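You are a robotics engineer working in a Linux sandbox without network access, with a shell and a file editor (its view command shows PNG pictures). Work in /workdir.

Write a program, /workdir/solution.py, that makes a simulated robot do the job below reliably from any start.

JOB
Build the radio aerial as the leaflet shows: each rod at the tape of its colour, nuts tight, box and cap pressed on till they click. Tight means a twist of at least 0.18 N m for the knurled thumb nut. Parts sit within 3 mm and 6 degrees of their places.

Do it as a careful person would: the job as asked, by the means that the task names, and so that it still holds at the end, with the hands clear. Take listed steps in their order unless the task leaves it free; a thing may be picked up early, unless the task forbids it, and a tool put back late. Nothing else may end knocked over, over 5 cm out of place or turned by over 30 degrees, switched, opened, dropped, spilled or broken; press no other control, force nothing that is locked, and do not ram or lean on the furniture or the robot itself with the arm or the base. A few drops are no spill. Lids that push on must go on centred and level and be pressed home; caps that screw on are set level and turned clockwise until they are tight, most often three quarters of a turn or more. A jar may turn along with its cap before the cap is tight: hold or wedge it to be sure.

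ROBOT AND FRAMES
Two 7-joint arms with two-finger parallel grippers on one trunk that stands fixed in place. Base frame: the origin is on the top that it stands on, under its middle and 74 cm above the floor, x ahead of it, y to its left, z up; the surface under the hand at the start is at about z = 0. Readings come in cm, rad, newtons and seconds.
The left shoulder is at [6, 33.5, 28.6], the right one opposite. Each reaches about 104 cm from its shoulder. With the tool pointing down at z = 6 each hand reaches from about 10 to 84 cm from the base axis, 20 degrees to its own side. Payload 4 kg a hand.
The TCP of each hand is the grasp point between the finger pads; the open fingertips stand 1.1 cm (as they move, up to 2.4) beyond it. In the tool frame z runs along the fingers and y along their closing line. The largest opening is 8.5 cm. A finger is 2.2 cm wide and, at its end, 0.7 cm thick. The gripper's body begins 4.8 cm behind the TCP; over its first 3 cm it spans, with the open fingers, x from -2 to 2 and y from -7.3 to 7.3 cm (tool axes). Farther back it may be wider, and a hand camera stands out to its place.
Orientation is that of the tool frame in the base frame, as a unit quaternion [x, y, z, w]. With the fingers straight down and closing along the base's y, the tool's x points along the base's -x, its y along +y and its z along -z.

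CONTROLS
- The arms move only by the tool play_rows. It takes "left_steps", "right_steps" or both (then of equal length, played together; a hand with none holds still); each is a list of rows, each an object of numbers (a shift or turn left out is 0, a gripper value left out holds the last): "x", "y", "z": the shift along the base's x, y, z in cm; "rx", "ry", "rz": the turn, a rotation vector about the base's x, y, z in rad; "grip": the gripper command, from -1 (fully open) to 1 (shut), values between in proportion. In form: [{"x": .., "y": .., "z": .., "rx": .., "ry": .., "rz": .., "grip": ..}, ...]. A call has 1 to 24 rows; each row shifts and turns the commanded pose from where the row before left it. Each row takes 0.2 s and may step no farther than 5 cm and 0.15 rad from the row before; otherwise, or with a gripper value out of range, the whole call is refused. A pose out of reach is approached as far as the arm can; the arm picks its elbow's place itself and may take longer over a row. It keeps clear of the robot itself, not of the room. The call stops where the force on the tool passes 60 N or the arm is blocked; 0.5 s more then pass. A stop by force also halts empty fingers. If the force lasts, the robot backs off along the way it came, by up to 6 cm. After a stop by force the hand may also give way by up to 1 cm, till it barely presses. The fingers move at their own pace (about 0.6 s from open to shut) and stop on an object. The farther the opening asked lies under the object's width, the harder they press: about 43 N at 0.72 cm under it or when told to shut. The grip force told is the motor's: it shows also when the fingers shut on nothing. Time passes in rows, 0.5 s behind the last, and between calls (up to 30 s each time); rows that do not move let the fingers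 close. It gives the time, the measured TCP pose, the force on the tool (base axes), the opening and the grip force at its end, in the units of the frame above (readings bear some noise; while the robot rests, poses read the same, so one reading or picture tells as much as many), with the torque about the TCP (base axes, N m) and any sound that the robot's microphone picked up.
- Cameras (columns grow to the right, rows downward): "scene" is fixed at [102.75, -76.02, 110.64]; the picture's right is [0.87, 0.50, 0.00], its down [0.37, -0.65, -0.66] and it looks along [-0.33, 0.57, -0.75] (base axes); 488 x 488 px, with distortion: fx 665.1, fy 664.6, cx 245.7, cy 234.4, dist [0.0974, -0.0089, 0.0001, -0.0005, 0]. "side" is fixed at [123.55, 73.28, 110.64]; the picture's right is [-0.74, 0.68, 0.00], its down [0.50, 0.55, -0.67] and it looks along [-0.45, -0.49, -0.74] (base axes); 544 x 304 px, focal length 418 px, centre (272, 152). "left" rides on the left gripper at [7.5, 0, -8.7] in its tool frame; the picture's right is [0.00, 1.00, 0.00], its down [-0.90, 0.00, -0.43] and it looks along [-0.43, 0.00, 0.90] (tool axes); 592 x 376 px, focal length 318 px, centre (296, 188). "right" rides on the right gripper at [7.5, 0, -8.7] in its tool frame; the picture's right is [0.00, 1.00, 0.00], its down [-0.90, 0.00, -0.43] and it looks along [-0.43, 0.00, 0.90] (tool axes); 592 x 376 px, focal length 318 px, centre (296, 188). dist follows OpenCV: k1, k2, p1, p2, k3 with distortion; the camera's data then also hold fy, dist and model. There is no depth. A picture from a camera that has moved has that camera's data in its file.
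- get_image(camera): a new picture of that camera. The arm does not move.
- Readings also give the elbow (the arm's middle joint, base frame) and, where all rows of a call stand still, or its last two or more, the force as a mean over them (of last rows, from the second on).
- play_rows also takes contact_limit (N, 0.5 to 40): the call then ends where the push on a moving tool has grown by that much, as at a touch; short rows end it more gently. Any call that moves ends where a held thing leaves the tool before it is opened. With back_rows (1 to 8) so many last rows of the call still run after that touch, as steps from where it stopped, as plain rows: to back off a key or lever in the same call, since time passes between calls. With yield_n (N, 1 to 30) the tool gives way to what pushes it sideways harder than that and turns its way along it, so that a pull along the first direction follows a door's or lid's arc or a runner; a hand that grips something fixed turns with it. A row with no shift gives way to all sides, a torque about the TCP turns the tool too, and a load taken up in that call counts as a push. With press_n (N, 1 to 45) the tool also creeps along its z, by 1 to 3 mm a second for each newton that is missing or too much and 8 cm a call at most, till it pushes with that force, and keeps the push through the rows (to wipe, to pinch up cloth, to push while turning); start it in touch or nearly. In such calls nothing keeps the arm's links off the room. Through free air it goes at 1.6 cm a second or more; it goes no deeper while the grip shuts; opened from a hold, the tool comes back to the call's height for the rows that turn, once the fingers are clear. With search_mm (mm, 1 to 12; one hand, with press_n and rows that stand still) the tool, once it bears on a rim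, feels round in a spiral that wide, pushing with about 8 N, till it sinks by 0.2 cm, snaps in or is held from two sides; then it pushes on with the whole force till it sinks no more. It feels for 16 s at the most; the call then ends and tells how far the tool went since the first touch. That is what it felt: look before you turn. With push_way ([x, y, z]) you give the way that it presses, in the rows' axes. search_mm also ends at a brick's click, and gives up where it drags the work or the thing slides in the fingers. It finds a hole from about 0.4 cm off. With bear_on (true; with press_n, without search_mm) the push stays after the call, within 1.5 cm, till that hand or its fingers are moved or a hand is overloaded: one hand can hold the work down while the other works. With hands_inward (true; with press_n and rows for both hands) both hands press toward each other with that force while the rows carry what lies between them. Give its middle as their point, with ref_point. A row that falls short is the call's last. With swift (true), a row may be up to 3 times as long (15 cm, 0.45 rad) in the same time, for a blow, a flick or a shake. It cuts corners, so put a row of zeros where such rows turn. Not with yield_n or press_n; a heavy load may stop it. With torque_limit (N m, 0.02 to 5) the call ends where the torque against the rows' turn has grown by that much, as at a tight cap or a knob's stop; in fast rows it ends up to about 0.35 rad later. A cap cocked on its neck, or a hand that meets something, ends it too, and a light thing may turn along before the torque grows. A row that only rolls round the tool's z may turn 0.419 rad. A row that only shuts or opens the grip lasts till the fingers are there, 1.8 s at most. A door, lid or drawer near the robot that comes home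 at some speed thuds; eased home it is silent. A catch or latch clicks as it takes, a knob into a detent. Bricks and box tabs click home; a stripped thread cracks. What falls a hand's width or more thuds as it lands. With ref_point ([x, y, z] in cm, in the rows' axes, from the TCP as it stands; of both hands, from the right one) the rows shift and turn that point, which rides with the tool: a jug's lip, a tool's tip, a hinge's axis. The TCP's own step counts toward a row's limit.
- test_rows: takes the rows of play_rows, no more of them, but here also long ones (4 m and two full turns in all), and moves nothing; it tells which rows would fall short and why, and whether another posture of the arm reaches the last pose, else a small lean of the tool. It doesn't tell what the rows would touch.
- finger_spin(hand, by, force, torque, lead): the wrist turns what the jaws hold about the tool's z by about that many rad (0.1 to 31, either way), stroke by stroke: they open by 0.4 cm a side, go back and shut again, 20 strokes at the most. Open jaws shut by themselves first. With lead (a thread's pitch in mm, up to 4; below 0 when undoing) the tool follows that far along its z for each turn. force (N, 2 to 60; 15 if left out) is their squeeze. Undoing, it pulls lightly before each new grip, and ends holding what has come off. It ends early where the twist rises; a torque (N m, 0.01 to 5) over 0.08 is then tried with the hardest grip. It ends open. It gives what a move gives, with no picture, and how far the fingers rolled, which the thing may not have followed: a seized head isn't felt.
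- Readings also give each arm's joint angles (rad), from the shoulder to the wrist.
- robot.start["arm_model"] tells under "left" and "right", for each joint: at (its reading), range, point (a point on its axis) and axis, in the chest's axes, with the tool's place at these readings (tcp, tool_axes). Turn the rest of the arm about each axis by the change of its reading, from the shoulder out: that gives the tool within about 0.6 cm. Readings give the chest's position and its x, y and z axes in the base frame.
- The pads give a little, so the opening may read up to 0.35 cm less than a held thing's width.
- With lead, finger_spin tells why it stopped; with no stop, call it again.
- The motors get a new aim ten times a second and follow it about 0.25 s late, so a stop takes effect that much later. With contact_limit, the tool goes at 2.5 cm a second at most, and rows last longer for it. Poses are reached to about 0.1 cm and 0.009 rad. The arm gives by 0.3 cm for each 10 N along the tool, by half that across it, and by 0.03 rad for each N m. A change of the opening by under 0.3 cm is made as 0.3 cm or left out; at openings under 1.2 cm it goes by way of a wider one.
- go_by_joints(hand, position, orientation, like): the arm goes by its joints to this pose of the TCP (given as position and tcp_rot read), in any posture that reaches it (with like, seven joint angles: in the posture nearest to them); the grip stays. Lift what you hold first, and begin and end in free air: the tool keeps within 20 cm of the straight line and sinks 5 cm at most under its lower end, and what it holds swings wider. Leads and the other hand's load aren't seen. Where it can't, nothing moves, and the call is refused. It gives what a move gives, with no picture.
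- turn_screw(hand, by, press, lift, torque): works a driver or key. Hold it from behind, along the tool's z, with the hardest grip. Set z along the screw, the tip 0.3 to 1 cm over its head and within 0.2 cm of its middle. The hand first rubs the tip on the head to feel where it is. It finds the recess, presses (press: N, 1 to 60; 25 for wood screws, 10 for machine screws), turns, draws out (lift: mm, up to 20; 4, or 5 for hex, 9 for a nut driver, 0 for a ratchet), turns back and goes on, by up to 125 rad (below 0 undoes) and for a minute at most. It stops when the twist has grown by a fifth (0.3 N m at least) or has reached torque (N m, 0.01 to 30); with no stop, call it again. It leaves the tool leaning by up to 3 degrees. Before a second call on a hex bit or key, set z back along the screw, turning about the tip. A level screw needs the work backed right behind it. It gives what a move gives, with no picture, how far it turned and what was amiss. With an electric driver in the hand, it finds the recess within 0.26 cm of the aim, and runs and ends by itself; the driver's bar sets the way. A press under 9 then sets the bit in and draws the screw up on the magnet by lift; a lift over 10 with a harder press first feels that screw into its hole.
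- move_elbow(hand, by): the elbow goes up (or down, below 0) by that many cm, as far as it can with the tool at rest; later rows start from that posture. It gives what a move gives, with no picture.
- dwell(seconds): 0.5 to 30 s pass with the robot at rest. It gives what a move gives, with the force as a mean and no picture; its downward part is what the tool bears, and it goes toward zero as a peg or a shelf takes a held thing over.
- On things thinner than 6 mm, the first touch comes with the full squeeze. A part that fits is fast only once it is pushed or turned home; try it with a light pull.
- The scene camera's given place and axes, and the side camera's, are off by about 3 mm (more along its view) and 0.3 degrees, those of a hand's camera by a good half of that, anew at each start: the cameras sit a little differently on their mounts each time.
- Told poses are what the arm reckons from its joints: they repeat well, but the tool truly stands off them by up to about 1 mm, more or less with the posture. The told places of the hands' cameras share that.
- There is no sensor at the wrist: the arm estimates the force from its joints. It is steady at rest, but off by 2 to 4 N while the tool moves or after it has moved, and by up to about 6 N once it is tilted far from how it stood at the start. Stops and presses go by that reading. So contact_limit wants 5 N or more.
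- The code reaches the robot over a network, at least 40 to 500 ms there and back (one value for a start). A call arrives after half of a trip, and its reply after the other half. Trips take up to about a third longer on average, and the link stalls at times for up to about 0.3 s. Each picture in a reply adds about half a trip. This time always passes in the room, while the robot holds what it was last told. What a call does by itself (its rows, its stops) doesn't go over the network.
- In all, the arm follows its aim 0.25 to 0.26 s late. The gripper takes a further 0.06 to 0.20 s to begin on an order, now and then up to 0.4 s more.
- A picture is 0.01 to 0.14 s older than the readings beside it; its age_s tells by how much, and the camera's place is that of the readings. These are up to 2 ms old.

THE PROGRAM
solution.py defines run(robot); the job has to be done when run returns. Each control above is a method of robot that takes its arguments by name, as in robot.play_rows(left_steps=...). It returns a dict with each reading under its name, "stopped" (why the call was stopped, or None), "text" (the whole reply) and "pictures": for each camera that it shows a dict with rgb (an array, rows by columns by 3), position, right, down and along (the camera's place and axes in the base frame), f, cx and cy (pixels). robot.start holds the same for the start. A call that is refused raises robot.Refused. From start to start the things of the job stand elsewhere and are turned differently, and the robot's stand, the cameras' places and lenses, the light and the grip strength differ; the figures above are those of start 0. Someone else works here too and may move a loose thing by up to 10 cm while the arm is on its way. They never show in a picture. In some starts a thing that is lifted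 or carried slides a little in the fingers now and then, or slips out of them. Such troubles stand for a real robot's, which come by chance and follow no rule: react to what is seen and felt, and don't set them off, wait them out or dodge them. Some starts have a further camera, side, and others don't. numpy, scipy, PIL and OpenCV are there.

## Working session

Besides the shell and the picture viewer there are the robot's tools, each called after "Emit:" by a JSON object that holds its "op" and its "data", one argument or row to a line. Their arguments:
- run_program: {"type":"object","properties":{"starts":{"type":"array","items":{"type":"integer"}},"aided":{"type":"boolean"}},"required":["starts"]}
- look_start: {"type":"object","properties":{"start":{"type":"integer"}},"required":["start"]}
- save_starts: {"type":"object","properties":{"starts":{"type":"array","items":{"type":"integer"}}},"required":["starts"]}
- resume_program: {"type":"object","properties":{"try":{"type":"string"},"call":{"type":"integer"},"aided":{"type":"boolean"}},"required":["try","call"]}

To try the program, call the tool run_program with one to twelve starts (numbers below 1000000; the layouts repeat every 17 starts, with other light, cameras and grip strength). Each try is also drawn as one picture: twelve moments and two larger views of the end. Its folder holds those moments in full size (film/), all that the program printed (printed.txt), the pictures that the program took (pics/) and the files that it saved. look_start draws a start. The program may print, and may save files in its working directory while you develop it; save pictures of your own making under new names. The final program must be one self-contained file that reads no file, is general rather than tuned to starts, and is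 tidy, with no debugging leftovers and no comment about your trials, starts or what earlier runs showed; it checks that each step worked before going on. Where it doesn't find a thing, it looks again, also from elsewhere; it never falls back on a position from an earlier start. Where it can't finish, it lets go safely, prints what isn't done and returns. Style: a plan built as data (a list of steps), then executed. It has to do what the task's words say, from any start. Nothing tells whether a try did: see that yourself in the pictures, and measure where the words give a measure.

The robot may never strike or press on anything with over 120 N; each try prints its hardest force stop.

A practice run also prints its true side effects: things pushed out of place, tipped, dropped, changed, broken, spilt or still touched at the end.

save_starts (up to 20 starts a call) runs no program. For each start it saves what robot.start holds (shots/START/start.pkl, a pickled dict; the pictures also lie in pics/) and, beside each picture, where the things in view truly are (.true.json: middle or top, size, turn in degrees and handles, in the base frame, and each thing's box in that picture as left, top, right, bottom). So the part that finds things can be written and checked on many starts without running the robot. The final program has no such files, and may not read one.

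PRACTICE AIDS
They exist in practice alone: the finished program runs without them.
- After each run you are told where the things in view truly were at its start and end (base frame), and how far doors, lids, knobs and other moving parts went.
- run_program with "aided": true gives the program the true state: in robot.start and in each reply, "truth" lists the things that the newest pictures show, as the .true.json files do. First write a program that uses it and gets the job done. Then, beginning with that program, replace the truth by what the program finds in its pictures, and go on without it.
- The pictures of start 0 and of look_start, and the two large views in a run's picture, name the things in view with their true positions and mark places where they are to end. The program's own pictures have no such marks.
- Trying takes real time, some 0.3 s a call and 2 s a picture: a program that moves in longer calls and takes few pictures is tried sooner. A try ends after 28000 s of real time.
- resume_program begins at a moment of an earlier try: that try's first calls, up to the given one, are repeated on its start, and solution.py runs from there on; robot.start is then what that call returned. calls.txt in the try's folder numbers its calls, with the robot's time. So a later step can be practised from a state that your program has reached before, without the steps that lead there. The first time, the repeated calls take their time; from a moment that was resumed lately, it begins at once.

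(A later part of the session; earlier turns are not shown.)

```bash
cd /workdir && sed -n 1,700p solution.py
```

```text
"""Builds the radio aerial: saddles, rods, thumb nuts, feed box and weather cap.

Lengths are in cm and angles in rad. Poses are 4 x 4 matrices. The boom's frame lies on the
table under the boom's middle, with x along it towards the rod rack and z up.
"""
import copy
import heapq
import itertools
from collections import Counter
from dataclasses import dataclass
from functools import cached_property, lru_cache

import cv2
import numpy as np
from scipy.spatial.transform import Rotation

X, Y, Z = np.eye(3)


# ---------------------------------------------------------------- poses

def pose(rotation=None, place=(0, 0, 0)):
    T = np.eye(4)
    if rotation is not None:
        T[:3, :3] = rotation
    T[:3, 3] = place
    return T


def shift(x=0.0, y=0.0, z=0.0):
    return pose(place=(x, y, z))


def turn(vector):
    return pose(cv2.Rodrigues(np.asarray(vector, float))[0])


def inverse(T):
    return pose(T[:3, :3].T, -T[:3, :3].T @ T[:3, 3])


def apply(T, points):
    return np.asarray(points, float) @ T[:3, :3].T + T[:3, 3]


def rotvec(T):
    return Rotation.from_matrix(T[:3, :3]).as_rotvec()


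def norm(v):
    return np.sqrt(np.sum(np.square(v), axis=-1))


def angle(a, b):
    return float(np.arccos(np.clip(a @ b / (norm(a) * norm(b)), -1, 1)))


def tilt(T):
    return angle(T[:3, 2], Z)


def wrap(a):
    return (a + np.pi) % (2 * np.pi) - np.pi


def swing(a, b):
    """The shortest turn that takes direction a to direction b, as a rotation vector."""
    axis = np.cross(a, b)
    return axis / norm(axis) * angle(a, b) if norm(axis) > 1e-9 else np.zeros(3)


def at(T, place):
    return pose(T[:3, :3], place)


def levelled(T):
    return shift(*T[:2, 3]) @ turn(np.arctan2(T[1, 0], T[0, 0]) * Z)


# ---------------------------------------------------------------- shapes

def line(a, b, step=0.2):
    """Points along a straight edge, each with the bit of the edge that it stands for."""
    a, b = np.array(a, float), np.array(b, float)
    n = max(1, round(norm(b - a) / step))
    share = (np.arange(n)[:, None] + 0.5) / n
    return np.hstack([a + share * (b - a), np.tile((b - a) / n, (n, 1))])


def ring(centre, radius, axis=2, step=0.2):
    n = max(10, round(2 * np.pi * radius / step))
    a, b = np.eye(3)[(axis + 1) % 3], np.eye(3)[(axis + 2) % 3]
    t = np.arange(n)[:, None] * 2 * np.pi / n
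    return np.hstack([centre + radius * (np.cos(t) * a + np.sin(t) * b),
                      2 * np.pi * radius / n * (np.cos(t) * b - np.sin(t) * a)])


def belt(box, axis, level, step=0.2):
    """A line right round a box, at this level along one of its axes."""
    i, j = (axis + 1) % 3, (axis + 2) % 3
    corners = np.full((5, 3), float(level))
    corners[:, i] = np.take(box[i], [0, 1, 1, 0, 0])
    corners[:, j] = np.take(box[j], [0, 0, 1, 1, 0])
    return np.vstack([line(a, b, step) for a, b in zip(corners, corners[1:])])


def mirrored(box, axis):
    other = list(box)
    other[axis] = (-box[axis][1], -box[axis][0])
    return [box, tuple(other)]


class Shape:
    """A rigid thing made of boxes (three ranges) and drums (centre, axis, radius, half length).

    Marks are further lines that show in a picture, such as holes and the borders of tapes. Shiny
    drums mirror the room, so their edges are not looked for.
    """

    def __init__(self, boxes=(), drums=(), marks=(), shiny=(), step=0.2):
        ranges = np.array(boxes, float).reshape(-1, 3, 2)
        self.low, self.high = ranges[..., 0], ranges[..., 1]
        self.drums = [(np.array(c, float), a, r, h) for c, a, r, h in list(drums) + list(shiny)]
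        self.matt = self.drums[:len(drums)]
        self.step = step
        edges = [self._box_edges(ranges, step) if len(ranges) else np.zeros((0, 6))]
        for centre, axis, radius, half in self.matt:
            edges += [ring(centre + end * half * np.eye(3)[axis], radius, axis, step) for end in (-1, 1)]
        edges = np.vstack(edges + list(marks))
        self.edges = edges[self.distance(edges[:, :3]) > -0.02]
        self.pieces = [np.array(list(itertools.product(*np.linspace(low, high, 5).T))) for low, high in zip(self.low, self.high)]
        self.pieces += [np.vstack([ring(centre + level * np.eye(3)[axis], radius, axis, 2 * step)[:, :3]
                                   for level in np.linspace(-half, half, 2 + int(2 * half / max(radius, 0.7)))])
                        for centre, axis, radius, half in self.drums]
        self.points = np.vstack([self.edges[:, :3]] + self.pieces[len(self.low):])
        self.radius = norm(self.points).max()
        self.bounds = self.points.min(0), self.points.max(0)

    @cached_property
    def skin(self):
        """Points all over the surface."""
        spacing = max(0.5, 1.5 * self.step)
        lattices = [np.stack(np.meshgrid(*(np.linspace(a, b, 2 + int((b - a) / spacing)) for a, b in zip(low, high))), -1)
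                    for low, high in zip(self.low, self.high)]
        points = np.vstack([lattice.reshape(-1, 3) for lattice in lattices] + self.pieces[len(self.low):])
        return points[self.distance(points) > -0.02]

    def _box_edges(self, ranges, step):
        """The boxes' edges, without those that lie flush in a face of the whole."""
        kept = []
        for box, axis in itertools.product(ranges, range(3)):
            i, j = (axis + 1) % 3, (axis + 2) % 3
            for a, b in itertools.product(box[i], box[j]):
                ends = np.zeros((2, 3))
                ends[:, axis], ends[:, i], ends[:, j] = box[axis], a, b
                edge = line(*ends, step)
                filled = sum(self.distance(edge[:, :3] + 0.01 * (s * np.eye(3)[i] + t * np.eye(3)[j])) < 0
                             for s in (-1, 1) for t in (-1, 1))
                kept.append(edge[filled % 2 == 1])
        return np.vstack(kept)

    def distance(self, points):
        """The signed distance of each point from the surface."""
        best = np.full(len(points), np.inf)
        if len(self.low):
            d = np.maximum(self.low - points[:, None], points[:, None] - self.high)
            best = (norm(np.maximum(d, 0)) + np.minimum(d.max(-1), 0)).min(1)
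        for centre, axis, radius, half in self.drums:
            p = points - centre
            along, out = np.abs(p[:, axis]) - half, np.hypot(p[:, axis - 1], p[:, axis - 2]) - radius
            best = np.minimum(best, np.hypot(np.maximum(along, 0), np.maximum(out, 0))
                              + np.minimum(np.maximum(along, out), 0))
        return best

    def hides(self, points, eye, shrink=0.015):
        """Which points are hidden from the eye by this shape, made smaller by shrink."""
        ray = eye - points
        ray[np.abs(ray) < 1e-9] = 1e-9
        hidden = np.zeros(len(points), bool)
        if len(self.low):
            a = (self.low + shrink - points[:, None]) / ray[:, None]
            b = (self.high - shrink - points[:, None]) / ray[:, None]
            hidden = (np.maximum(np.minimum(a, b).max(-1), 0) < np.minimum(np.maximum(a, b).min(-1), 1)).any(1)
        for centre, axis, radius, half in self.drums:
            p, flat = points - centre, [axis - 1, axis - 2]
            a, b = (shrink - half - p[:, axis]) / ray[:, axis], (half - shrink - p[:, axis]) / ray[:, axis]
            square = np.sum(ray[:, flat] ** 2, 1)
            middle = -np.sum(p[:, flat] * ray[:, flat], 1) / square
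            width = np.sqrt(np.maximum(middle ** 2 - (np.sum(p[:, flat] ** 2, 1) - (radius - shrink) ** 2) / square, 0))
            hidden |= (np.maximum(np.maximum(np.minimum(a, b), middle - width), 0)
                       < np.minimum(np.minimum(np.maximum(a, b), middle + width), 1))
        return hidden

    def outline(self, eye):
        """The edges that are seen from the eye, with the flanks of the drums."""
        edges = [self.edges]
        for centre, axis, radius, half in self.matt:
            along = np.eye(3)[axis]
            out = (eye - centre) * (1 - along)
            far = norm(out)
            if far > 1.5 * radius:
                cos = radius / far
                for side in (-1, 1):
                    p = centre + radius / far * (cos * out + side * np.sqrt(1 - cos ** 2) * np.cross(along, out))
                    edges.append(line(p - half * along, p + half * along, self.step))
        edges = np.vstack(edges)
        return edges[~self.hides(edges[:, :3], eye)]


# ---------------------------------------------------------------- the things of the job

BOARD_TOP, BOOM_TOP = 0.9, 4.5
BOARD_HALF = np.array([43.0, 16.0])
STUDS = (-17.0, -7.0, 5.0, 17.0)
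TAPES = (-14.8, -9.2, 2.8, 14.8)
PIN = -1.0
NOTCHES, NOTCH_HEIGHT = (25.4, 30.2, 35.0, 39.8), 2.57      # of the rod rack
TUBE = 0.9


def make_boom():
    bar = ((-20, 20), (-0.975, 0.975), (2.55, BOOM_TOP - 0.05))
    studs = [((u, 0, 6.2), 2, 0.29, 1.8) for u in STUDS]
    tapes = [belt(bar, 0, u + side * 0.66) for u in TAPES for side in (-1, 1)]
    return Shape([bar], studs + [((PIN, 0, 4.78), 2, 0.49, 0.34)], tapes)


def make_cradle():
    blocks = [((u - 1.1, u + 1.1), v, (BOARD_TOP, 4.08)) for u in (-12, 11) for v in ((-3, -1.1), (1.1, 3))]
    return Shape(blocks + mirrored(((20.15, 21.25), (-1.95, 1.95), (BOARD_TOP, 3.65)), 0), step=0.4)


def make_leaflet():
    """In the frame of its printed face, which leans back from the middle of its lower edge."""
    return Shape([((-21.4, 21.4), (-0.4, 0.4), (0, 31))], step=0.7)


def make_saddle():
    plate = ((-1.295, 1.295), (-1.79, 1.79), (-0.29, 0.47))
    legs = mirrored((plate[0], (1.07, 1.79), (-1.08, -0.29)), 1)
    walls = mirrored(((0.78, 1.295), plate[1], (0.47, 1.08)), 0)
    return Shape([plate] + legs + walls, marks=[ring((0, 0, z), 0.36, step=0.1) for z in plate[2]])


def make_rod(length):
    block = ((-0.68, 0.68), (-1.97, 1.97), (-0.54, 0.54))
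    tips = [((0, end * (length / 2 - 1.56), 0), 1, 0.53, 1.47) for end in (-1, 1)]
    holes = [ring((0, 0, z), 0.345, step=0.1) for z in block[2]]
    return Shape([block], tips, holes, shiny=[((0, 0, 0), 1, TUBE / 2, length / 2 - 0.3)])


def make_nut():
    holes = [ring((0, 0, -0.7), 0.35, step=0.1), ring((0, 0, 0.68), 0.295, step=0.1)]
    return Shape(drums=[((0, 0, 0.22), 2, 1.31, 0.38)], marks=holes + [ring((0, 0, -0.7), 0.62)],
                 shiny=[((0, 0, -0.2), 2, 1.15, 0.15), ((0, 0, -0.5), 2, 0.62, 0.2)])


def make_box():
    body = ((-1.98, 1.98), (-1.77, 1.77), (-1.73, 1.05))
    rails = mirrored((body[0], (1.07, 1.77), (-2.49, -1.73)), 1)
    marks = [belt(body, 2, -1.73), belt(body, 2, -0.76), ring((0, 0, 2.5), 0.6)]
    return Shape([body] + rails, [((0, 0, 1.72), 2, 0.74, 0.67)], marks)


def make_cap():
    return Shape(drums=[((0, 0, 0), 2, 1.165, 0.91)], marks=[ring((0, 0, -0.91), 0.78)])


def fingertip(opening):
    """How far the fingertips stand beyond the TCP."""
    return float(np.sqrt(5.75 ** 2 - (opening / 2 - 0.55) ** 2)) - 3.3


def make_pads(opening):
    """The lines of the finger pads that the hand's own camera sees."""
    w, t = opening / 2, fingertip(opening)
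    lines = [((1.075, 0.157, -3.6), (1.075, 0.157, -0.6)), ((1.075, 0.675, -3.6), (1.075, 0.675, -0.6)),
             ((1.075, 0.2, -3.711), (1.075, 0.6, -3.711)), ((0.92, 0.15, -0.062), (0.92, 0.6, -0.062)),
             ((-1.128, 0.012, -3.4), (-1.128, 0.012, -0.6))]
    return Shape(marks=[line(*(np.array(ends) + (0, w, t)) * (1, side, 1), 0.08) for ends in lines for side in (-1, 1)])


@lru_cache(maxsize=None)
def make_hand(opening, whole=True):
    """The fingers and their links; if whole, also the camera and the wrist."""
    w, t = opening / 2, fingertip(opening)
    knuckles = max(6.2, w + 3.1)
    boxes = (mirrored(((-1.1, 1.1), (w, w + 0.72), (t - 3.8, t)), 1)
             + mirrored(((-0.7, 0.7), (w + 0.7, w + 1.4), (t - 3.8, t - 1.0)), 1)
             + mirrored(((-1.9, 1.9), (w + 0.1, w + 1.6), (t - 7.0, t - 3.8)), 1)
             + mirrored(((-1.4, 1.4), (w + 0.1, w + 3.1), (t - 7.0, t - 4.5)), 1)
             + [((-2, 2), (-knuckles, knuckles), (-9.5, t - 6.8))])
    if not whole:
        return Shape(boxes, step=5)
    boxes += [((5.5, 10.5), (-2, 2), (-12, -7.2)), ((-5.5, 9), (-5, 5), (-18, -11.5))]
    return Shape(boxes, shiny=[((0, 0, -21), 2, 4.7, 14.6)], step=0.5)


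MOUNT = pose(np.array([[0, -0.9027, -0.4303], [1, 0, 0], [0, -0.4303, 0.9027]]), (7.5, 0, -8.7))
LEAFLET_LEAN = turn(-0.52 * X)
LEAFLET_PRINT = [   # its boldest strokes and dots, each from (along, up) to (along, up)
    (-19.7, 29.0, -0.8, 29.0), (-19.5, 23.6, -7.6, 20.2), (-6.1, 23.1, 5.8, 19.6), (9.8, 22.0, 17.8, 19.7),
    (-18.2, 13.8, -8.6, 10.9), (-4.1, 14.2, 4.1, 11.8), (8.0, 13.8, 19.3, 10.5), (6.9, 9.4, 14.9, 9.4),
    (-19.4, 4.8, -7.2, 1.5), (-4.9, 6.5, 5.2, 3.2), (9.1, 5.1, 17.8, 5.1), (-5.2, 24.6, 4.9, 21.5),
    (5.3, 26.6, 5.7, 26.6), (5.4, 17.9, 5.8, 17.9), (18.8, 17.9, 19.2, 17.9), (-8.1, 9.1, -7.7, 9.1), (13.1, 14.1, 13.5, 14.1)]
BOOM, CRADLE, LEAFLET = make_boom(), make_cradle(), make_leaflet()
BOARD = Shape([((-BOARD_HALF[0], BOARD_HALF[0]), (-BOARD_HALF[1], BOARD_HALF[1]), (-0.1, BOARD_TOP))], step=1)
TAPED = Shape([((u - 0.7, u + 0.7), (-1, 1), (2.55, BOOM_TOP)) for u in TAPES])
RACK = Shape(mirrored(((23.3, 41.9), (6.5, 7.5), (BOARD_TOP, 2.9)), 1), step=0.5)
POSTS = Shape(shiny=[((x, y, 18), 2, 6.5, 18) for x, y in ((0, 0), (6, 33.5), (6, -33.5))], step=0.8)
LEAFLET_STAND = Shape([((-21, 21), (0, 19.3), (0, 0.3)), ((-16, 16), (9, 19.3), (0, 17))], step=1)


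@dataclass(eq=False)
class Kind:
    name: str
    shape: Shape
    size: tuple             # overall, along its own axes
    colour: str
    closing: tuple          # the axes along which the fingers may close on it
    hold: float             # how far above its middle it is held
    depths: tuple           # how far the fingertips may reach past that point
    proof: tuple            # the least that a picture must bear out: of its edges, of its colour, and of both
    count: int = 1
    round: bool = False

    def twins(self, count=12):
        """The turns that leave it looking the same."""
        if self.round:
            return [turn(a * Z) for a in np.arange(count) * 2 * np.pi / count]
        twins = [np.eye(4), turn(np.pi * Z)]
        return twins + [T @ turn(np.pi * Y) for T in twins] if self.name == "rod" else twins


@dataclass(eq=False)
class Part:
    kind: Kind
    pose: np.ndarray
    seen_from: float = np.inf       # the distance of the nearest look at it
    failures: int = 0

    @property
    def place(self):
        return self.pose[:3, 3]

    @property
    def solid(self):
        return self.kind.shape, self.pose

    def distance_to(self, point):
        return self.kind.shape.distance(apply(inverse(self.pose), [point]))[0]


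SADDLE = Kind("saddle", make_saddle(), (2.6, 3.6, 2.2), "dark", (0, 1), 0.1, (0.55, 0.1), (0.45, 0.4, 0.92), count=4)
NUT = Kind("nut", make_nut(), (2.7, 2.7, 1.4), "gold", (0,), 0.2, (0.5, 0.25, 0.0), (0.47, 0.38, 0.95), count=4, round=True)
BOX = Kind("box", make_box(), (4.0, 3.6, 5.0), "grey", (1, 0), -0.3, (0.7, 0.2), (0.48, 0.25, 0.88))
< truncated lines 357-426 >
... seen.any():
                back = inverse(T)
                seen[seen] = ~shape.hides(apply(back, points[seen]), apply(back, self.eye), shrink=-0.04)
        return seen

    def cover(self, things, grow=0):
        """The pixels that these (shape, pose) pairs take up."""
        mask = np.zeros(self.rgb.shape[:2], np.uint8)
        for shape, T in things:
            for piece in shape.pieces:
                points = apply(T, piece)
                points = points[(points - self.eye) @ self.pose[:3, 2] > 1]
                if len(points) > 2:
                    cv2.fillConvexPoly(mask, cv2.convexHull(np.round(self.project(points) * 4).astype(np.int32)), 1, shift=2)
        return cv2.dilate(mask, disc(grow)) > 0

    def scale(self, point):
        """Pixels to a cm at this point."""
        return self.focal[0] / max((point - self.eye) @ self.pose[:3, 2], 1)

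    def colours(self, uv):
        return sample(self.rgb, uv, cv2.BORDER_REPLICATE)

    def trace(self, edges, T, shifts=0):
        """A shape's edges in the picture: pixels, normals and lengths."""
        uv = self.project(apply(T, edges[:, :3]) + shifts)
        along = (self.project(apply(T, edges[:, :3] + 0.1 * edges[:, 3:]) + shifts) - uv) * 10
        length = np.maximum(norm(along), 1e-6)
        return uv, along[..., ::-1] * (-1, 1) / length[..., None], length

    def edge_maps(self, slack):
        """For each of eight directions, how clearly an edge runs that way within slack pixels."""
        if slack not in self._edge_maps:
            smooth = cv2.GaussianBlur(self.rgb, (0, 0), 0.7 + 0.1 * slack)
            gx, gy = (cv2.Sobel(smooth, -1, *order, scale=0.125) for order in ((1, 0), (0, 1)))
            xx, xy, yy = (np.sum(a * b, -1) for a, b in ((gx, gx), (gx, gy), (gy, gy)))
            slope = np.sqrt(xx + yy) + 1e-6
            clear = (1 - np.exp(-(slope / (smooth.sum(-1) + 90) / 0.022) ** 2)) * (slope / cv2.dilate(slope, disc(1))) ** 4
            way = 0.5 * np.arctan2(2 * xy, xx - yy)
            maps = [cv2.GaussianBlur(cv2.dilate(clear * np.cos(way - k * np.pi / 8) ** 10, disc(slack)), (0, 0), 0.7 * slack)
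                    for k in range(8)]
            self._edge_maps[slack] = np.pad(maps, ((0, 0), (1, 1), (1, 1)), constant_values=CHANCE)
        return self._edge_maps[slack]

    def support(self, uv, normal, length, slack):
        """By how many pixels of these edges the picture does better than chance."""
        way = np.round(np.arctan2(normal[..., 1], normal[..., 0]) * 8 / np.pi).astype(int) % 8
        pixel = np.clip(np.round(uv) + 1, 0, self.size + 1).astype(int)
        return np.sum((self.edge_maps(slack)[way, pixel[..., 1], pixel[..., 0]] - CHANCE) * length, -1)

    def edges_of(self, shape, T, blinds=()):
        edges = shape.outline(apply(inverse(T), self.eye))
        return edges[self.shows(apply(T, edges[:, :3]), blinds)]

    def snap(self, uv, normal, reach):
        """How far along each normal the likeliest edge lies, and how clear it is (0 to 1)."""
        steps = np.arange(-reach - 2, reach + 2.1, 0.5)
        grid = (uv[:, None, None] + steps[:, None, None] * normal[:, None, None]
                + np.array([-2, -1, 0, 1, 2])[:, None] * (normal[:, ::-1] * (1, -1))[:, None, None])
        profile = self.colours(grid).mean(2)
        slope = norm(profile[:, 4:] + profile[:, 3:-1] - profile[:, 1:-3] - profile[:, :-4])
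        contrast = slope / (profile[:, 2:-2].sum(-1) + 90)
        before, here, after = slope[:, :-2], slope[:, 1:-1], slope[:, 2:]
        place = steps[3:-3] + 0.25 * (before - after) / np.minimum(before - 2 * here + after, -1e-6)
        clear = np.where((here > before) & (here >= after), 1 - np.exp(-(contrast[:, 1:-1] / 0.09) ** 2), 0)
        best = np.argmax(clear * np.sqrt(here) * np.exp(-2 * (steps[3:-3] / reach) ** 2), 1)[:, None]
        clear = np.take_along_axis(clear, best, 1)[:, 0]
        return np.where(clear > 0, np.take_along_axis(place, best, 1)[:, 0], 0), clear


def counted_once(uv, normal, length):
    """The lengths of edges in a picture, shared out where several lie on top of each other."""
    uv, normal = uv.astype(np.float32), normal.astype(np.float32)
    across, along = (np.subtract(np.sum(uv * way, 1)[:, None], way @ uv.T) for way in (normal, normal[:, ::-1] * np.float32([1, -1])))
    width = max(float(length.max()), 3)
    near = np.exp(-0.5 * np.minimum(np.square(along / width) + np.square(across / 1.5), 40)) * np.square(np.square(normal @ normal.T))
    return length / np.maximum(near @ length / (2.5 * width), 1)


@dataclass
class Fit:
    pose: np.ndarray
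    share: float        # of the edges in sight, the share that the picture bears out
    length: float       # of the edges in sight, in pixels
    odds: float = 1.0   # how likely such a pose is in itself


def fit(shape, T, views, spread, blinds=(), reaches=(5, 4, 3, 2, 2), prior=None, axes=None):
    """Moves a shape until its edges lie on those in the pictures.

    The spread tells how far it may be from the prior pose: three shifts, then three turns, along
    the given axes (the prior's own if left out).
    """
    prior = T if prior is None else prior
    axes = (prior if axes is None else axes)[:3, :3]
    pull = np.diag(1 / np.square(spread))
    for reach in reaches:
        slopes, misses, weights, traces = [], [], [], []
        for view in views:
            edges = view.edges_of(shape, T, blinds)
            if len(edges):
                uv, normal, length = view.trace(edges, T)
                miss, clear = view.snap(uv, normal, reach)
                points = apply(T, edges[:, :3])
                slope = np.column_stack([np.sum((view.project(points + 0.01 * a) - uv) * normal, 1) * 100
                                         for a in np.eye(3)])
                slopes.append(np.hstack([slope @ axes, np.cross(points - T[:3, 3], slope) @ axes]))
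                misses.append(miss), weights.append(clear), traces.append((uv, normal, length))
        if not slopes:
            return Fit(T, 0.0, 0.0)
        J, miss, clear, length = map(np.concatenate, (slopes, misses, weights, [trace[2] for trace in traces]))
        off = np.concatenate([(T[:3, 3] - prior[:3, 3]) @ axes, rotvec(T @ inverse(prior)) @ axes])
        step = np.zeros(6)
        for width in np.geomspace(reach, max(0.2 * reach, 0.5), 6):
            weight = clear * np.minimum(length, 4) / 4 / (1 + ((miss - J @ step) / width) ** 2) ** 2 / width ** 2
            step = np.linalg.solve(J.T * weight @ J + pull, J.T * weight @ miss - pull @ off)
        T = at(turn(axes @ step[3:]) @ T, T[:3, 3] + axes @ step[:3])
    length = np.concatenate([counted_once(*trace) for trace in traces])
    return Fit(T, np.average(clear * np.exp(-0.5 * ((miss - J @ step) / 0.7) ** 2), weights=length), length.sum())


# ---------------------------------------------------------------- finding the board and the leaflet

TINTS = {"red": (0.9, -0.45, -0.45), "yellow": (0.55, 0.25, -0.8), "green": (-0.45, 0.8, -0.35), "blue": (-0.6, -0.15, 0.8)}


def tint(rgb):
    """A colour without its brightness."""
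    return (rgb - rgb.mean(-1, keepdims=True)) / (rgb.mean(-1, keepdims=True) + 20)


def tape_tints(boom, views):
    """The colour of each tape against the bare metal beside it, from the view that shows it best."""
    found = np.zeros((len(TAPES), 3))
    for view, (i, u) in itertools.product(views, enumerate(TAPES)):
        points = apply(boom, grid([u - 1.3, u, u + 1.3], [-0.4, 0, 0.4], BOOM_TOP))
        if view.shows(points.reshape(-1, 3)).all():
            before, tape, after = tint(view.colours(view.project(points)).mean(0))
            found[i] = max(found[i], tape - (before + after) / 2, key=norm)
    return found


def tape_colours(boom, views):
    """The tapes' colours in their order along the boom, or None if they don't show clearly."""
    found = tape_tints(boom, views)
    likeness = lambda names: [found[i] @ TINTS[name] for i, name in enumerate(names)]
    names = max(itertools.permutations(TINTS), key=lambda names: sum(likeness(names)))
    return names if min(likeness(names)) > 0.12 else None


def find_board(views):
    """The boom's frame, from the board's outline, darker and bluer than the table, and from the boom on it."""
    rim = belt(np.column_stack([BOARD.low[0], BOARD.high[0]]), 2, BOARD_TOP, 4)
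    out = np.cross(rim[:, 3:], Z) / norm(rim[:, 3:])[:, None]
    found = shift(50, 0)
    for step, steps, yaws in ((2, 20, np.arange(0, np.pi, 0.07)), (0.7, 4, np.arange(-6, 7) * 0.014)):
        span = np.arange(-steps, steps + 1) * step
        shifts, guesses = grid(span, span).reshape(-1, 1, 3), []
        for yaw in yaws:
            T, score = found @ turn(yaw * Z), 0
            for view in views:
                inner, outer = (sample(view.rgb, view.project(apply(T, rim[:, :3] + side * (step + 0.3) * out) + shifts))
                                for side in (-1, 1))
                score = score + (ramp(outer.sum(-1) / (inner.sum(-1) + 1), 1.1, 1.5) * inner.any(-1)
                                 * ramp((tint(inner) - tint(outer)) @ (-0.5, -0.5, 1), 0, 0.1)).sum(-1)
            guesses.append((score.max(), at(T, T[:3, 3] + shifts[score.argmax(), 0])))
        score, found = max(guesses, key=lambda guess: guess[0])
    if score < 0.25 * len(rim):
        return None
    ways = [refit_boom(found @ turn(a * Z), views) for a in (0, np.pi)]
    return max(ways, key=lambda way: norm(tape_tints(way.pose, views)).sum()).pose


def refit_boom(T, views, blinds=()):
    """The boom near a pose that may be some cm off. It is sought across its length, along it, and across it again."""
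    for way, span, count in ((Y, 2.4, 9), (X, 2.4, 13), (Y, 0.3, 3)):
        fits = [fit(BOOM, T @ shift(*step * way), views, (1, 1, 0.03, 0.001, 0.001, 0.02), blinds, (5, 4, 3, 2))
                for step in np.linspace(-span, span, count)]
        found = max(fits, key=lambda f: f.share)
        T = levelled(found.pose)
    return found


def ink(view, boom):
    """How much each pixel off the board stands out as part of a thin, dark stroke."""
    scale = min(view.scale(apply(boom, (0, 25, 10))), 12)
    light = blur(np.log(view.rgb.mean(-1) + 12), 0.25 * scale)
    stroke = ramp(cv2.morphologyEx(light, cv2.MORPH_BLACKHAT, disc(1.2 * scale)), 0.04, 0.25)
    return (stroke - blur(stroke, 1.5 * scale)) * ~view.cover([(BOARD, boom)] + view.blinds, 3)


def find_leaflet(boom, views):
    """The leaflet's foot, from the strokes of its print. It stands between the board and the robot, its face towards the board."""
    strokes = np.vstack([np.linspace((a, 0, b), (c, 0, d), 3 + int(abs(c - a))) for a, b, c, d in LEAFLET_PRINT])
    inks = [ink(view, boom) for view in views]
    found = boom @ shift(2, 24)
    for xs, ys, yaws in ((np.arange(-26, 27, 1.0), np.arange(-9, 10, 0.7), np.arange(-9, 10) * 0.05),
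                         (np.arange(-4, 5) * 0.25, np.arange(-4, 5) * 0.25, np.arange(-4, 5) * 0.012)):
        shifts, guesses = grid(xs, ys).reshape(-1, 1, 3) @ boom[:3, :3].T, []
        for yaw in yaws:
            T = found @ turn(yaw * Z)
            points = apply(T @ LEAFLET_LEAN, strokes) + shifts
            score = sum(sample(inked, view.project(points)).sum(-1) for view, inked in zip(views, inks))
            guesses.append((score.max(), at(T, T[:3, 3] + shifts[score.argmax(), 0])))
        _, found = max(guesses, key=lambda guess: guess[0])
    return found


# ---------------------------------------------------------------- finding the parts

def ground(boom, points, inset=0.0):
    """The height of what lies under these points: the board or the table."""
    return boom[2, 3] + BOARD_TOP * (np.abs(apply(inverse(boom), points)[..., :2]) < BOARD_HALF - inset).all(-1)


def set_down(kind, T, boom):
    """The pose raised or lowered till the part touches the ground. The board's very rim isn't known well enough to count."""
    points = apply(T, kind.shape.points)
    return shift(z=np.max(ground(boom, points, 0.45) - points[:, 2])) @ T


def grounded(kind, T, boom, eye):
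    """The pose moved along the line of sight till the part touches the ground."""
    sight = T[:3, 3] - eye
    return at(T, T[:3, 3] + sight * (set_down(kind, T, boom)[2, 3] - T[2, 3]) / min(sight[2], -1))


def board_edge(boom, place):
    """How far a place lies outside the board (below 0: inside), and the way out over the nearest edge."""
    local = apply(inverse(boom), place)[:2]
    outside = np.abs(local) - BOARD_HALF
    axis = int(np.argmax(outside))
    return outside[axis], boom[:3, axis] * np.sign(local[axis])


def blur(image, sigma):
    small = max(1, int(sigma / 3))
    size = image.shape[1::-1]
    image = cv2.resize(image.astype(np.float32), None, fx=1 / small, fy=1 / small, interpolation=cv2.INTER_AREA)
    return cv2.resize(cv2.GaussianBlur(image, (0, 0), sigma / small), size, interpolation=cv2.INTER_LINEAR)


def hull(mask):
    filled = np.zeros(mask.shape, np.uint8)
    if mask.any():
        cv2.fillConvexPoly(filled, cv2.convexHull(cv2.findNonZero(mask)), 1)
    return filled > 0


class Colours:
    """How much each pixel stands out from the board or the table as dark, grey, gold or orange."""

    def __init__(self, view, boom, known):
        columns, rows = ((np.arange(n) - c) / f for n, c, f in zip(view.size, view.centre, view.focal))
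        camera = inverse(boom) @ view.pose
        rays = (grid(columns, rows, 1) @ camera[:3, :3].T).astype(np.float32)
        reach = (0.5 - camera[2, 3]) / np.minimum(rays[..., 2], -1e-3)
        x, y = (camera[i, 3] + reach * rays[..., i] for i in (0, 1))
        outside = np.maximum(np.abs(x) - BOARD_HALF[0], np.abs(y) - BOARD_HALF[1])
        self.free = ~view.cover(known + view.blinds, 2)
        self.open = self.free & (y > -BOARD_HALF[1] - 4) & (reach < 80) & (outside < np.where(x > 12, 8, 28))
        self.scale = view.focal[0] / (camera[2, 3] + 2)
        light = np.log(cv2.GaussianBlur(view.rgb, (0, 0), 0.8) + 12)
        warmth = light[..., 0] - light[..., 2]
        hue = (light[..., 1] - light[..., 2]) / np.maximum(warmth, 0.1)
        dark, grey, warm = np.ones((3,) + x.shape, np.float32)
        table = (outside > 0.8) & ((light @ (-0.5, 1, -0.5) > 0.01) | (light.min(-1) > 5.5))
        top, floor = outside < 0, 0
        for zone, mine, dim in ((outside < -0.6, outside < 0.8, 0.05), (table, outside > -0.6, 0.45)):
            change = light - self.background(light, zone & self.open)
            brighter, warmer, pinker = change.mean(-1), change[..., 0] - change[..., 2], blur(change @ (0.5, -1, 0.5), 1.2)
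            plain = zone & self.open & (norm(change) < 0.25) & (light.mean(-1) > floor)
            floor = np.median(light[plain][::7].mean(-1)) if plain.any() else 0
            top |= plain
            darker = ramp(brighter, -dim, -dim - 0.2) * (0.2 + 0.8 * ramp(pinker, 0.01, 0.03))     # a shadow keeps its hue
```

Emit:
{"op": "run_program", "data": {
  "starts": [98,99,100,101,102,103]
}}

```text
start 98: the program ran to its end; ended at 1418 s after 432 calls; force stops 0; side effects: none; picture: runs/038_start98/film.png
truly, at the start (base frame, cm): rod saddle middle [71.9, -19.1, 2.0], turned 158.0 degrees; red-tipped rod middle [58.0, 43.0, 2.6], turned 90.0 degrees; rod saddle middle [73.8, 3.3, 2.0], turned 143.0 degrees; yellow-tipped rod middle [58.0, 33.4, 2.6], turned 90.0 degrees; rod saddle middle [68.0, 1.2, 2.0], turned 6.0 degrees; green-tipped rod middle [58.0, 47.8, 2.6], turned 90.0 degrees; rod saddle middle [45.8, -8.7, 2.0], turned -89.0 degrees; blue-tipped rod middle [58.0, 38.2, 2.6], turned 90.0 degrees; knurled thumb nut middle [68.5, -25.5, 1.6], turned 90.0 degrees; knurled thumb nut middle [62.0, -26.9, 1.6], turned 173.0 degrees; knurled thumb nut middle [56.1, -22.0, 1.6], turned 70.0 degrees; knurled thumb nut middle [26.3, -23.7, 0.7], turned -16.0 degrees; feed box middle [53.0, -31.5, 3.4], turned 90.0 degrees; weather cap middle [63.0, -31.5, 1.9], turned 90.0 degrees; aerial leaflet middle [27.7, 12.4, 13.3], turned 96.0 degrees; aerial boom middle [58.0, 8.0, 5.3], turned 90.0 degrees
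truly, at the end (base frame, cm): rod saddle middle [58.1, -8.9, 4.8], turned 90.0 degrees; red-tipped rod middle [58.1, -8.9, 5.8], turned 90.0 degrees; rod saddle middle [58.1, 25.1, 4.8], turned 90.0 degrees; yellow-tipped rod middle [58.0, 1.1, 5.8], turned 89.0 degrees; rod saddle middle [58.1, 13.1, 4.8], turned 90.0 degrees; green-tipped rod middle [58.1, 13.2, 5.8], turned 90.0 degrees; rod saddle middle [58.1, 1.0, 4.8], turned -90.0 degrees; blue-tipped rod middle [58.1, 25.0, 5.8], turned 89.0 degrees; knurled thumb nut middle [58.0, 1.1, 7.0], turned 87.0 degrees; knurled thumb nut middle [58.0, -8.9, 7.0], turned 151.0 degrees; knurled thumb nut middle [58.1, 25.1, 7.0], turned 56.0 degrees; knurled thumb nut middle [58.0, 13.1, 7.0], turned -32.0 degrees; feed box middle [58.0, 7.1, 6.2], turned 90.0 degrees; weather cap middle [58.0, 7.1, 8.3], turned 104.0 degrees; jar of marmalade middle [9.0, 55.0, 17.0], turned -10.0 degrees
Saddle at the green tape: the fingers did not close on the saddle as they should.
Saddle at the green tape: the saddle is not where it was.
The aerial is built.

start 99: the program ran to its end; ended at 1433 s after 437 calls; force stops 0; side effects: none; picture: runs/038_start99/film.png
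truly, at the start (base frame, cm): rod saddle middle [59.6, -6.8, 2.0], turned -77.0 degrees; red-tipped rod middle [58.0, 53.0, 2.6], turned 90.0 degrees; rod saddle middle [58.5, -22.2, 2.0], turned -169.0 degrees; yellow-tipped rod middle [58.0, 43.4, 2.6], turned 90.0 degrees; rod saddle middle [62.7, -1.7, 2.0], turned 121.0 degrees; green-tipped rod middle [58.0, 57.8, 2.6], turned 90.0 degrees; rod saddle middle [43.2, -20.3, 2.0], turned 23.0 degrees; blue-tipped rod middle [58.0, 48.2, 2.6], turned 90.0 degrees; knurled thumb nut middle [73.3, -18.8, 1.6], turned 35.0 degrees; knurled thumb nut middle [59.3, -14.8, 1.6], turned 41.0 degrees; knurled thumb nut middle [54.5, -15.5, 1.6], turned 90.0 degrees; knurled thumb nut middle [46.4, -2.9, 1.6], turned 120.0 degrees; feed box middle [53.0, -21.5, 3.4], turned 90.0 degrees; weather cap middle [64.9, -24.6, 1.9], turned 56.0 degrees; aerial boom middle [58.0, 18.0, 5.3], turned 90.0 degrees; aerial leaflet middle [29.1, 24.1, 13.3], turned 88.0 degrees
truly, at the end (base frame, cm): rod saddle middle [58.1, 34.9, 4.8], turned -91.0 degrees; red-tipped rod middle [58.1, 0.9, 5.8], turned 90.0 degrees; rod saddle middle [58.1, 10.9, 4.8], turned -89.0 degrees; yellow-tipped rod middle [58.1, 10.9, 5.8], turned 91.0 degrees; rod saddle middle [58.1, 0.8, 4.8], turned 90.0 degrees; green-tipped rod middle [58.1, 22.9, 5.8], turned 90.0 degrees; rod saddle middle [58.1, 22.9, 4.8], turned 90.0 degrees; blue-tipped rod middle [58.1, 34.9, 5.8], turned 89.0 degrees; knurled thumb nut middle [58.0, 0.9, 7.0], turned 17.0 degrees; knurled thumb nut middle [58.1, 22.9, 7.0], turned 31.0 degrees; knurled thumb nut middle [58.0, 10.9, 7.0], turned 81.0 degrees; knurled thumb nut middle [58.1, 34.9, 7.0], turned 94.0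 degrees; feed box middle [58.0, 16.9, 6.2], turned 90.0 degrees; weather cap middle [58.0, 16.9, 8.3], turned 55.0 degrees; aerial leaflet middle [29.1, 24.1, 13.3], turned 88.0 degrees; jar of marmalade middle [9.0, 65.0, 17.0], turned -10.0 degrees
Yellow rod: the rod lies otherwise than it seemed.
The aerial is built.

start 100: the program ran to its end; ended at 1538 s after 533 calls; force stops 0; side effects: none; picture: runs/038_start100/film.png
truly, at the start (base frame, cm): rod saddle middle [74.8, -15.9, 1.6], turned 100.0 degrees; red-tipped rod middle [58.0, 43.0, 2.6], turned 90.0 degrees; rod saddle middle [68.3, 2.9, 2.0], turned -126.0 degrees; yellow-tipped rod middle [58.0, 33.4, 2.6], turned 90.0 degrees; rod saddle middle [75.1, -0.1, 1.6], turned 49.0 degrees; green-tipped rod middle [58.0, 47.8, 2.6], turned 90.0 degrees; rod saddle middle [31.8, -16.1, 1.1], turned -166.0 degrees; blue-tipped rod middle [58.0, 38.2, 2.6], turned 90.0 degrees; knurled thumb nut middle [70.3, -28.5, 1.6], turned 137.0 degrees; knurled thumb nut middle [58.4, -15.3, 1.6], turned 123.0 degrees; knurled thumb nut middle [54.5, -25.5, 1.6], turned 90.0 degrees; knurled thumb nut middle [45.2, -27.8, 1.6], turned -127.0 degrees; feed box middle [53.0, -31.5, 3.4], turned 90.0 degrees; weather cap middle [58.3, -33.4, 1.9], turned -61.0 degrees; aerial leaflet middle [27.3, 11.7, 13.3], turned 92.0 degrees; aerial boom middle [58.0, 8.0, 5.3], turned 90.0 degrees
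truly, at the end (base frame, cm): rod saddle middle [58.0, 25.1, 4.8], turned 90.0 degrees; red-tipped rod middle [58.0, -8.9, 5.8], turned 89.0 degrees; rod saddle middle [58.0, 1.1, 4.8], turned -90.0 degrees; yellow-tipped rod middle [58.1, 1.1, 5.8], turned 90.0 degrees; rod saddle middle [58.0, 13.1, 4.8], turned 90.0 degrees; green-tipped rod middle [58.0, 13.1, 5.8], turned -90.0 degrees; rod saddle middle [58.0, -8.9, 4.8], turned -90.0 degrees; blue-tipped rod middle [58.0, 25.1, 5.8], turned 89.0 degrees; knurled thumb nut middle [58.0, 1.0, 7.0], turned 118.0 degrees; knurled thumb nut middle [58.0, -9.0, 7.0], turned 105.0 degrees; knurled thumb nut middle [58.0, 25.0, 7.0], turned 79.0 degrees; knurled thumb nut middle [58.0, 13.0, 7.0], turned -149.0 degrees; feed box middle [58.0, 7.0, 6.2], turned 90.0 degrees; weather cap middle [58.0, 7.0, 8.3], turned -65.0 degrees; jar of marmalade middle [9.0, 55.0, 17.0], turned -10.0 degrees
Saddle at the yellow tape: the saddle slipped out of the fingers.
Saddle at the yellow tape: the saddle slipped out of the fingers.
Yellow rod: the rod lies otherwise than it seemed.
Green rod: the rod slipped out of the fingers.
The aerial is built.

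start 101: the program ran to its end; ended at 1534 s after 441 calls; force stops 0; side effects: none; picture: runs/038_start101/film.png
truly, at the start (base frame, cm): rod saddle middle [69.5, 2.8, 2.0], turned -70.0 degrees; red-tipped rod middle [58.0, 43.0, 2.6], turned 90.0 degrees; rod saddle middle [71.4, -13.3, 2.0], turned 77.0 degrees; yellow-tipped rod middle [58.0, 33.4, 2.6], turned 90.0 degrees; rod saddle middle [72.5, -32.9, 2.0], turned 99.0 degrees; green-tipped rod middle [58.0, 47.8, 2.6], turned 90.0 degrees; rod saddle middle [44.6, -19.9, 2.0], turned 178.0 degrees; blue-tipped rod middle [58.0, 38.2, 2.6], turned 90.0 degrees; knurled thumb nut middle [65.5, -22.9, 1.6], turned 76.0 degrees; knurled thumb nut middle [63.1, -14.6, 1.6], turned -23.0 degrees; knurled thumb nut middle [54.5, -25.5, 1.6], turned 90.0 degrees; knurled thumb nut middle [28.5, -14.8, 0.7], turned -66.0 degrees; feed box middle [53.0, -31.5, 3.4], turned 90.0 degrees; weather cap middle [61.3, -31.0, 1.9], turned 69.0 degrees; aerial leaflet middle [28.8, 15.0, 13.3], turned 88.0 degrees; aerial boom middle [58.0, 8.0, 5.3], turned 90.0 degrees
truly, at the end (base frame, cm): rod saddle middle [58.0, 25.1, 4.8], turned -90.0 degrees; red-tipped rod middle [58.0, -8.8, 5.8], turned 90.0 degrees; rod saddle middle [58.0, 13.1, 4.8], turned 90.0 degrees; yellow-tipped rod middle [58.1, 1.1, 5.8], turned 90.0 degrees; rod saddle middle [58.0, -8.9, 4.8], turned 90.0 degrees; green-tipped rod middle [58.0, 13.1, 5.8], turned 89.0 degrees; rod saddle middle [58.0, 1.1, 4.8], turned 90.0 degrees; blue-tipped rod middle [58.0, 25.1, 5.8], turned 89.0 degrees; knurled thumb nut middle [58.0, 1.1, 7.0], turned 55.0 degrees; knurled thumb nut middle [58.0, 25.1, 7.0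], turned -94.0 degrees; knurled thumb nut middle [58.0, -8.9, 7.0], turned 73.0 degrees; knurled thumb nut middle [58.0, 13.1, 7.0], turned -85.0 degrees; feed box middle [58.0, 7.1, 6.2], turned 90.0 degrees; weather cap middle [58.0, 7.1, 8.3], turned 78.0 degrees; jar of marmalade middle [9.0, 55.0, 17.0], turned -10.0 degrees
Thumb nut on the blue rod: the hand does not get over the post.
The aerial is built.

start 102: the program ran to its end; ended at 1413 s after 409 calls; force stops 0; side effects: none; picture: runs/038_start102/film.png
truly, at the start (base frame, cm): rod saddle middle [72.6, -8.0, 2.0], turned -23.0 degrees; red-tipped rod middle [58.0, 43.0, 2.6], turned 90.0 degrees; rod saddle middle [59.2, -35.3, 1.6], turned -174.0 degrees; yellow-tipped rod middle [58.0, 33.4, 2.6], turned 90.0 degrees; rod saddle middle [73.6, -21.3, 2.0], turned 15.0 degrees; green-tipped rod middle [58.0, 47.8, 2.6], turned 90.0 degrees; rod saddle middle [45.1, 5.9, 2.0], turned -22.0 degrees; blue-tipped rod middle [58.0, 38.2, 2.6], turned 90.0 degrees; knurled thumb nut middle [66.8, -23.4, 1.6], turned 2.0 degrees; knurled thumb nut middle [57.6, -24.3, 1.6], turned 46.0 degrees; knurled thumb nut middle [52.2, -25.2, 1.6], turned -89.0 degrees; knurled thumb nut middle [30.8, -21.2, 0.7], turned -47.0 degrees; feed box middle [53.0, -31.5, 3.4], turned 90.0 degrees; weather cap middle [60.3, -30.0, 1.9], turned -145.0 degrees; aerial leaflet middle [31.1, 15.6, 13.3], turned 89.0 degrees; aerial boom middle [58.0, 8.0, 5.3], turned 90.0 degrees
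truly, at the end (base frame, cm): rod saddle middle [58.0, 13.0, 4.8], turned -90.0 degrees; red-tipped rod middle [58.0, -9.0, 5.8], turned 90.0 degrees; rod saddle middle [58.0, -9.1, 4.8], turned -90.0 degrees; yellow-tipped rod middle [58.0, 1.0, 5.8], turned 90.0 degrees; rod saddle middle [58.0, 1.0, 4.8], turned -90.0 degrees; green-tipped rod middle [58.0, 13.0, 5.8], turned 91.0 degrees; rod saddle middle [58.1, 25.0, 4.8], turned -90.0 degrees; blue-tipped rod middle [58.1, 25.0, 5.8], turned 91.0 degrees; knurled thumb nut middle [58.1, 13.0, 7.0], turned -9.0 degrees; knurled thumb nut middle [58.1, 1.0, 7.0], turned 46.0 degrees; knurled thumb nut middle [58.0, -9.0, 7.0], turned -102.0 degrees; knurled thumb nut middle [58.1, 25.0, 7.0], turned -63.0 degrees; feed box middle [58.1, 7.0, 6.2], turned 90.0 degrees; weather cap middle [58.1, 7.0, 8.3], turned -156.0 degrees; jar of marmalade middle [9.0, 55.0, 17.0], turned -10.0 degrees
The aerial is built.

start 103: the program ran to its end; ended at 1545 s after 445 calls; force stops 0; side effects: none; picture: runs/038_start103/film.png
truly, at the start (base frame, cm): rod saddle middle [39.8, -29.5, 2.0], turned 28.0 degrees; red-tipped rod middle [78.5, 17.7, 2.6], turned 45.0 degrees; rod saddle middle [40.9, -11.5, 2.0], turned 174.0 degrees; yellow-tipped rod middle [71.7, 10.9, 2.6], turned 45.0 degrees; rod saddle middle [35.0, -43.6, 2.0], turned 26.0 degrees; green-tipped rod middle [81.9, 21.1, 2.6], turned 45.0 degrees; rod saddle middle [21.4, -15.8, 1.6], turned 16.0 degrees; blue-tipped rod middle [75.1, 14.3, 2.6], turned 45.0 degrees; knurled thumb nut middle [44.8, -26.9, 1.6], turned -4.0 degrees; knurled thumb nut middle [33.4, -35.7, 1.6], turned 161.0 degrees; knurled thumb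 nut middle [33.7, -27.6, 1.6], turned -15.0 degrees; knurled thumb nut middle [18.7, -20.4, 1.6], turned 160.0 degrees; feed box middle [24.2, -36.1, 2.7], turned -147.0 degrees; weather cap middle [29.3, -38.5, 1.9], turned 45.0 degrees; aerial boom middle [53.7, -7.1, 5.3], turned 45.0 degrees; aerial board middle [53.7, -7.1, 2.1], turned 45.0 degrees
truly, at the end (base frame, cm): rod saddle middle [57.3, -3.5, 4.8], turned 45.0 degrees; red-tipped rod middle [41.8, -19.0, 5.8], turned 45.0 degrees; rod saddle middle [65.8, 4.9, 4.8], turned -134.0 degrees; yellow-tipped rod middle [48.9, -12.0, 5.8], turned 45.0 degrees; rod saddle middle [41.8, -19.0, 4.8], turned 45.0 degrees; green-tipped rod middle [57.3, -3.5, 5.8], turned 45.0 degrees; rod saddle middle [48.9, -11.9, 4.8], turned 45.0 degrees; blue-tipped rod middle [65.8, 5.0, 5.8], turned 45.0 degrees; knurled thumb nut middle [65.9, 5.0, 7.0], turned -7.0 degrees; knurled thumb nut middle [41.8, -19.1, 7.0], turned 168.0 degrees; knurled thumb nut middle [57.4, -3.5, 7.0], turned -44.0 degrees; knurled thumb nut middle [48.9, -12.0, 7.0], turned 144.0 degrees; feed box middle [53.1, -7.7, 6.2], turned 45.0 degrees; weather cap middle [53.1, -7.7, 8.3], turned 41.0 degrees; jar of marmalade middle [52.3, 60.8, 17.0], turned -55.0 degrees; jar of rosella jam middle [45.3, 67.9, 17.0], turned -55.0 degrees
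The aerial is built.
```

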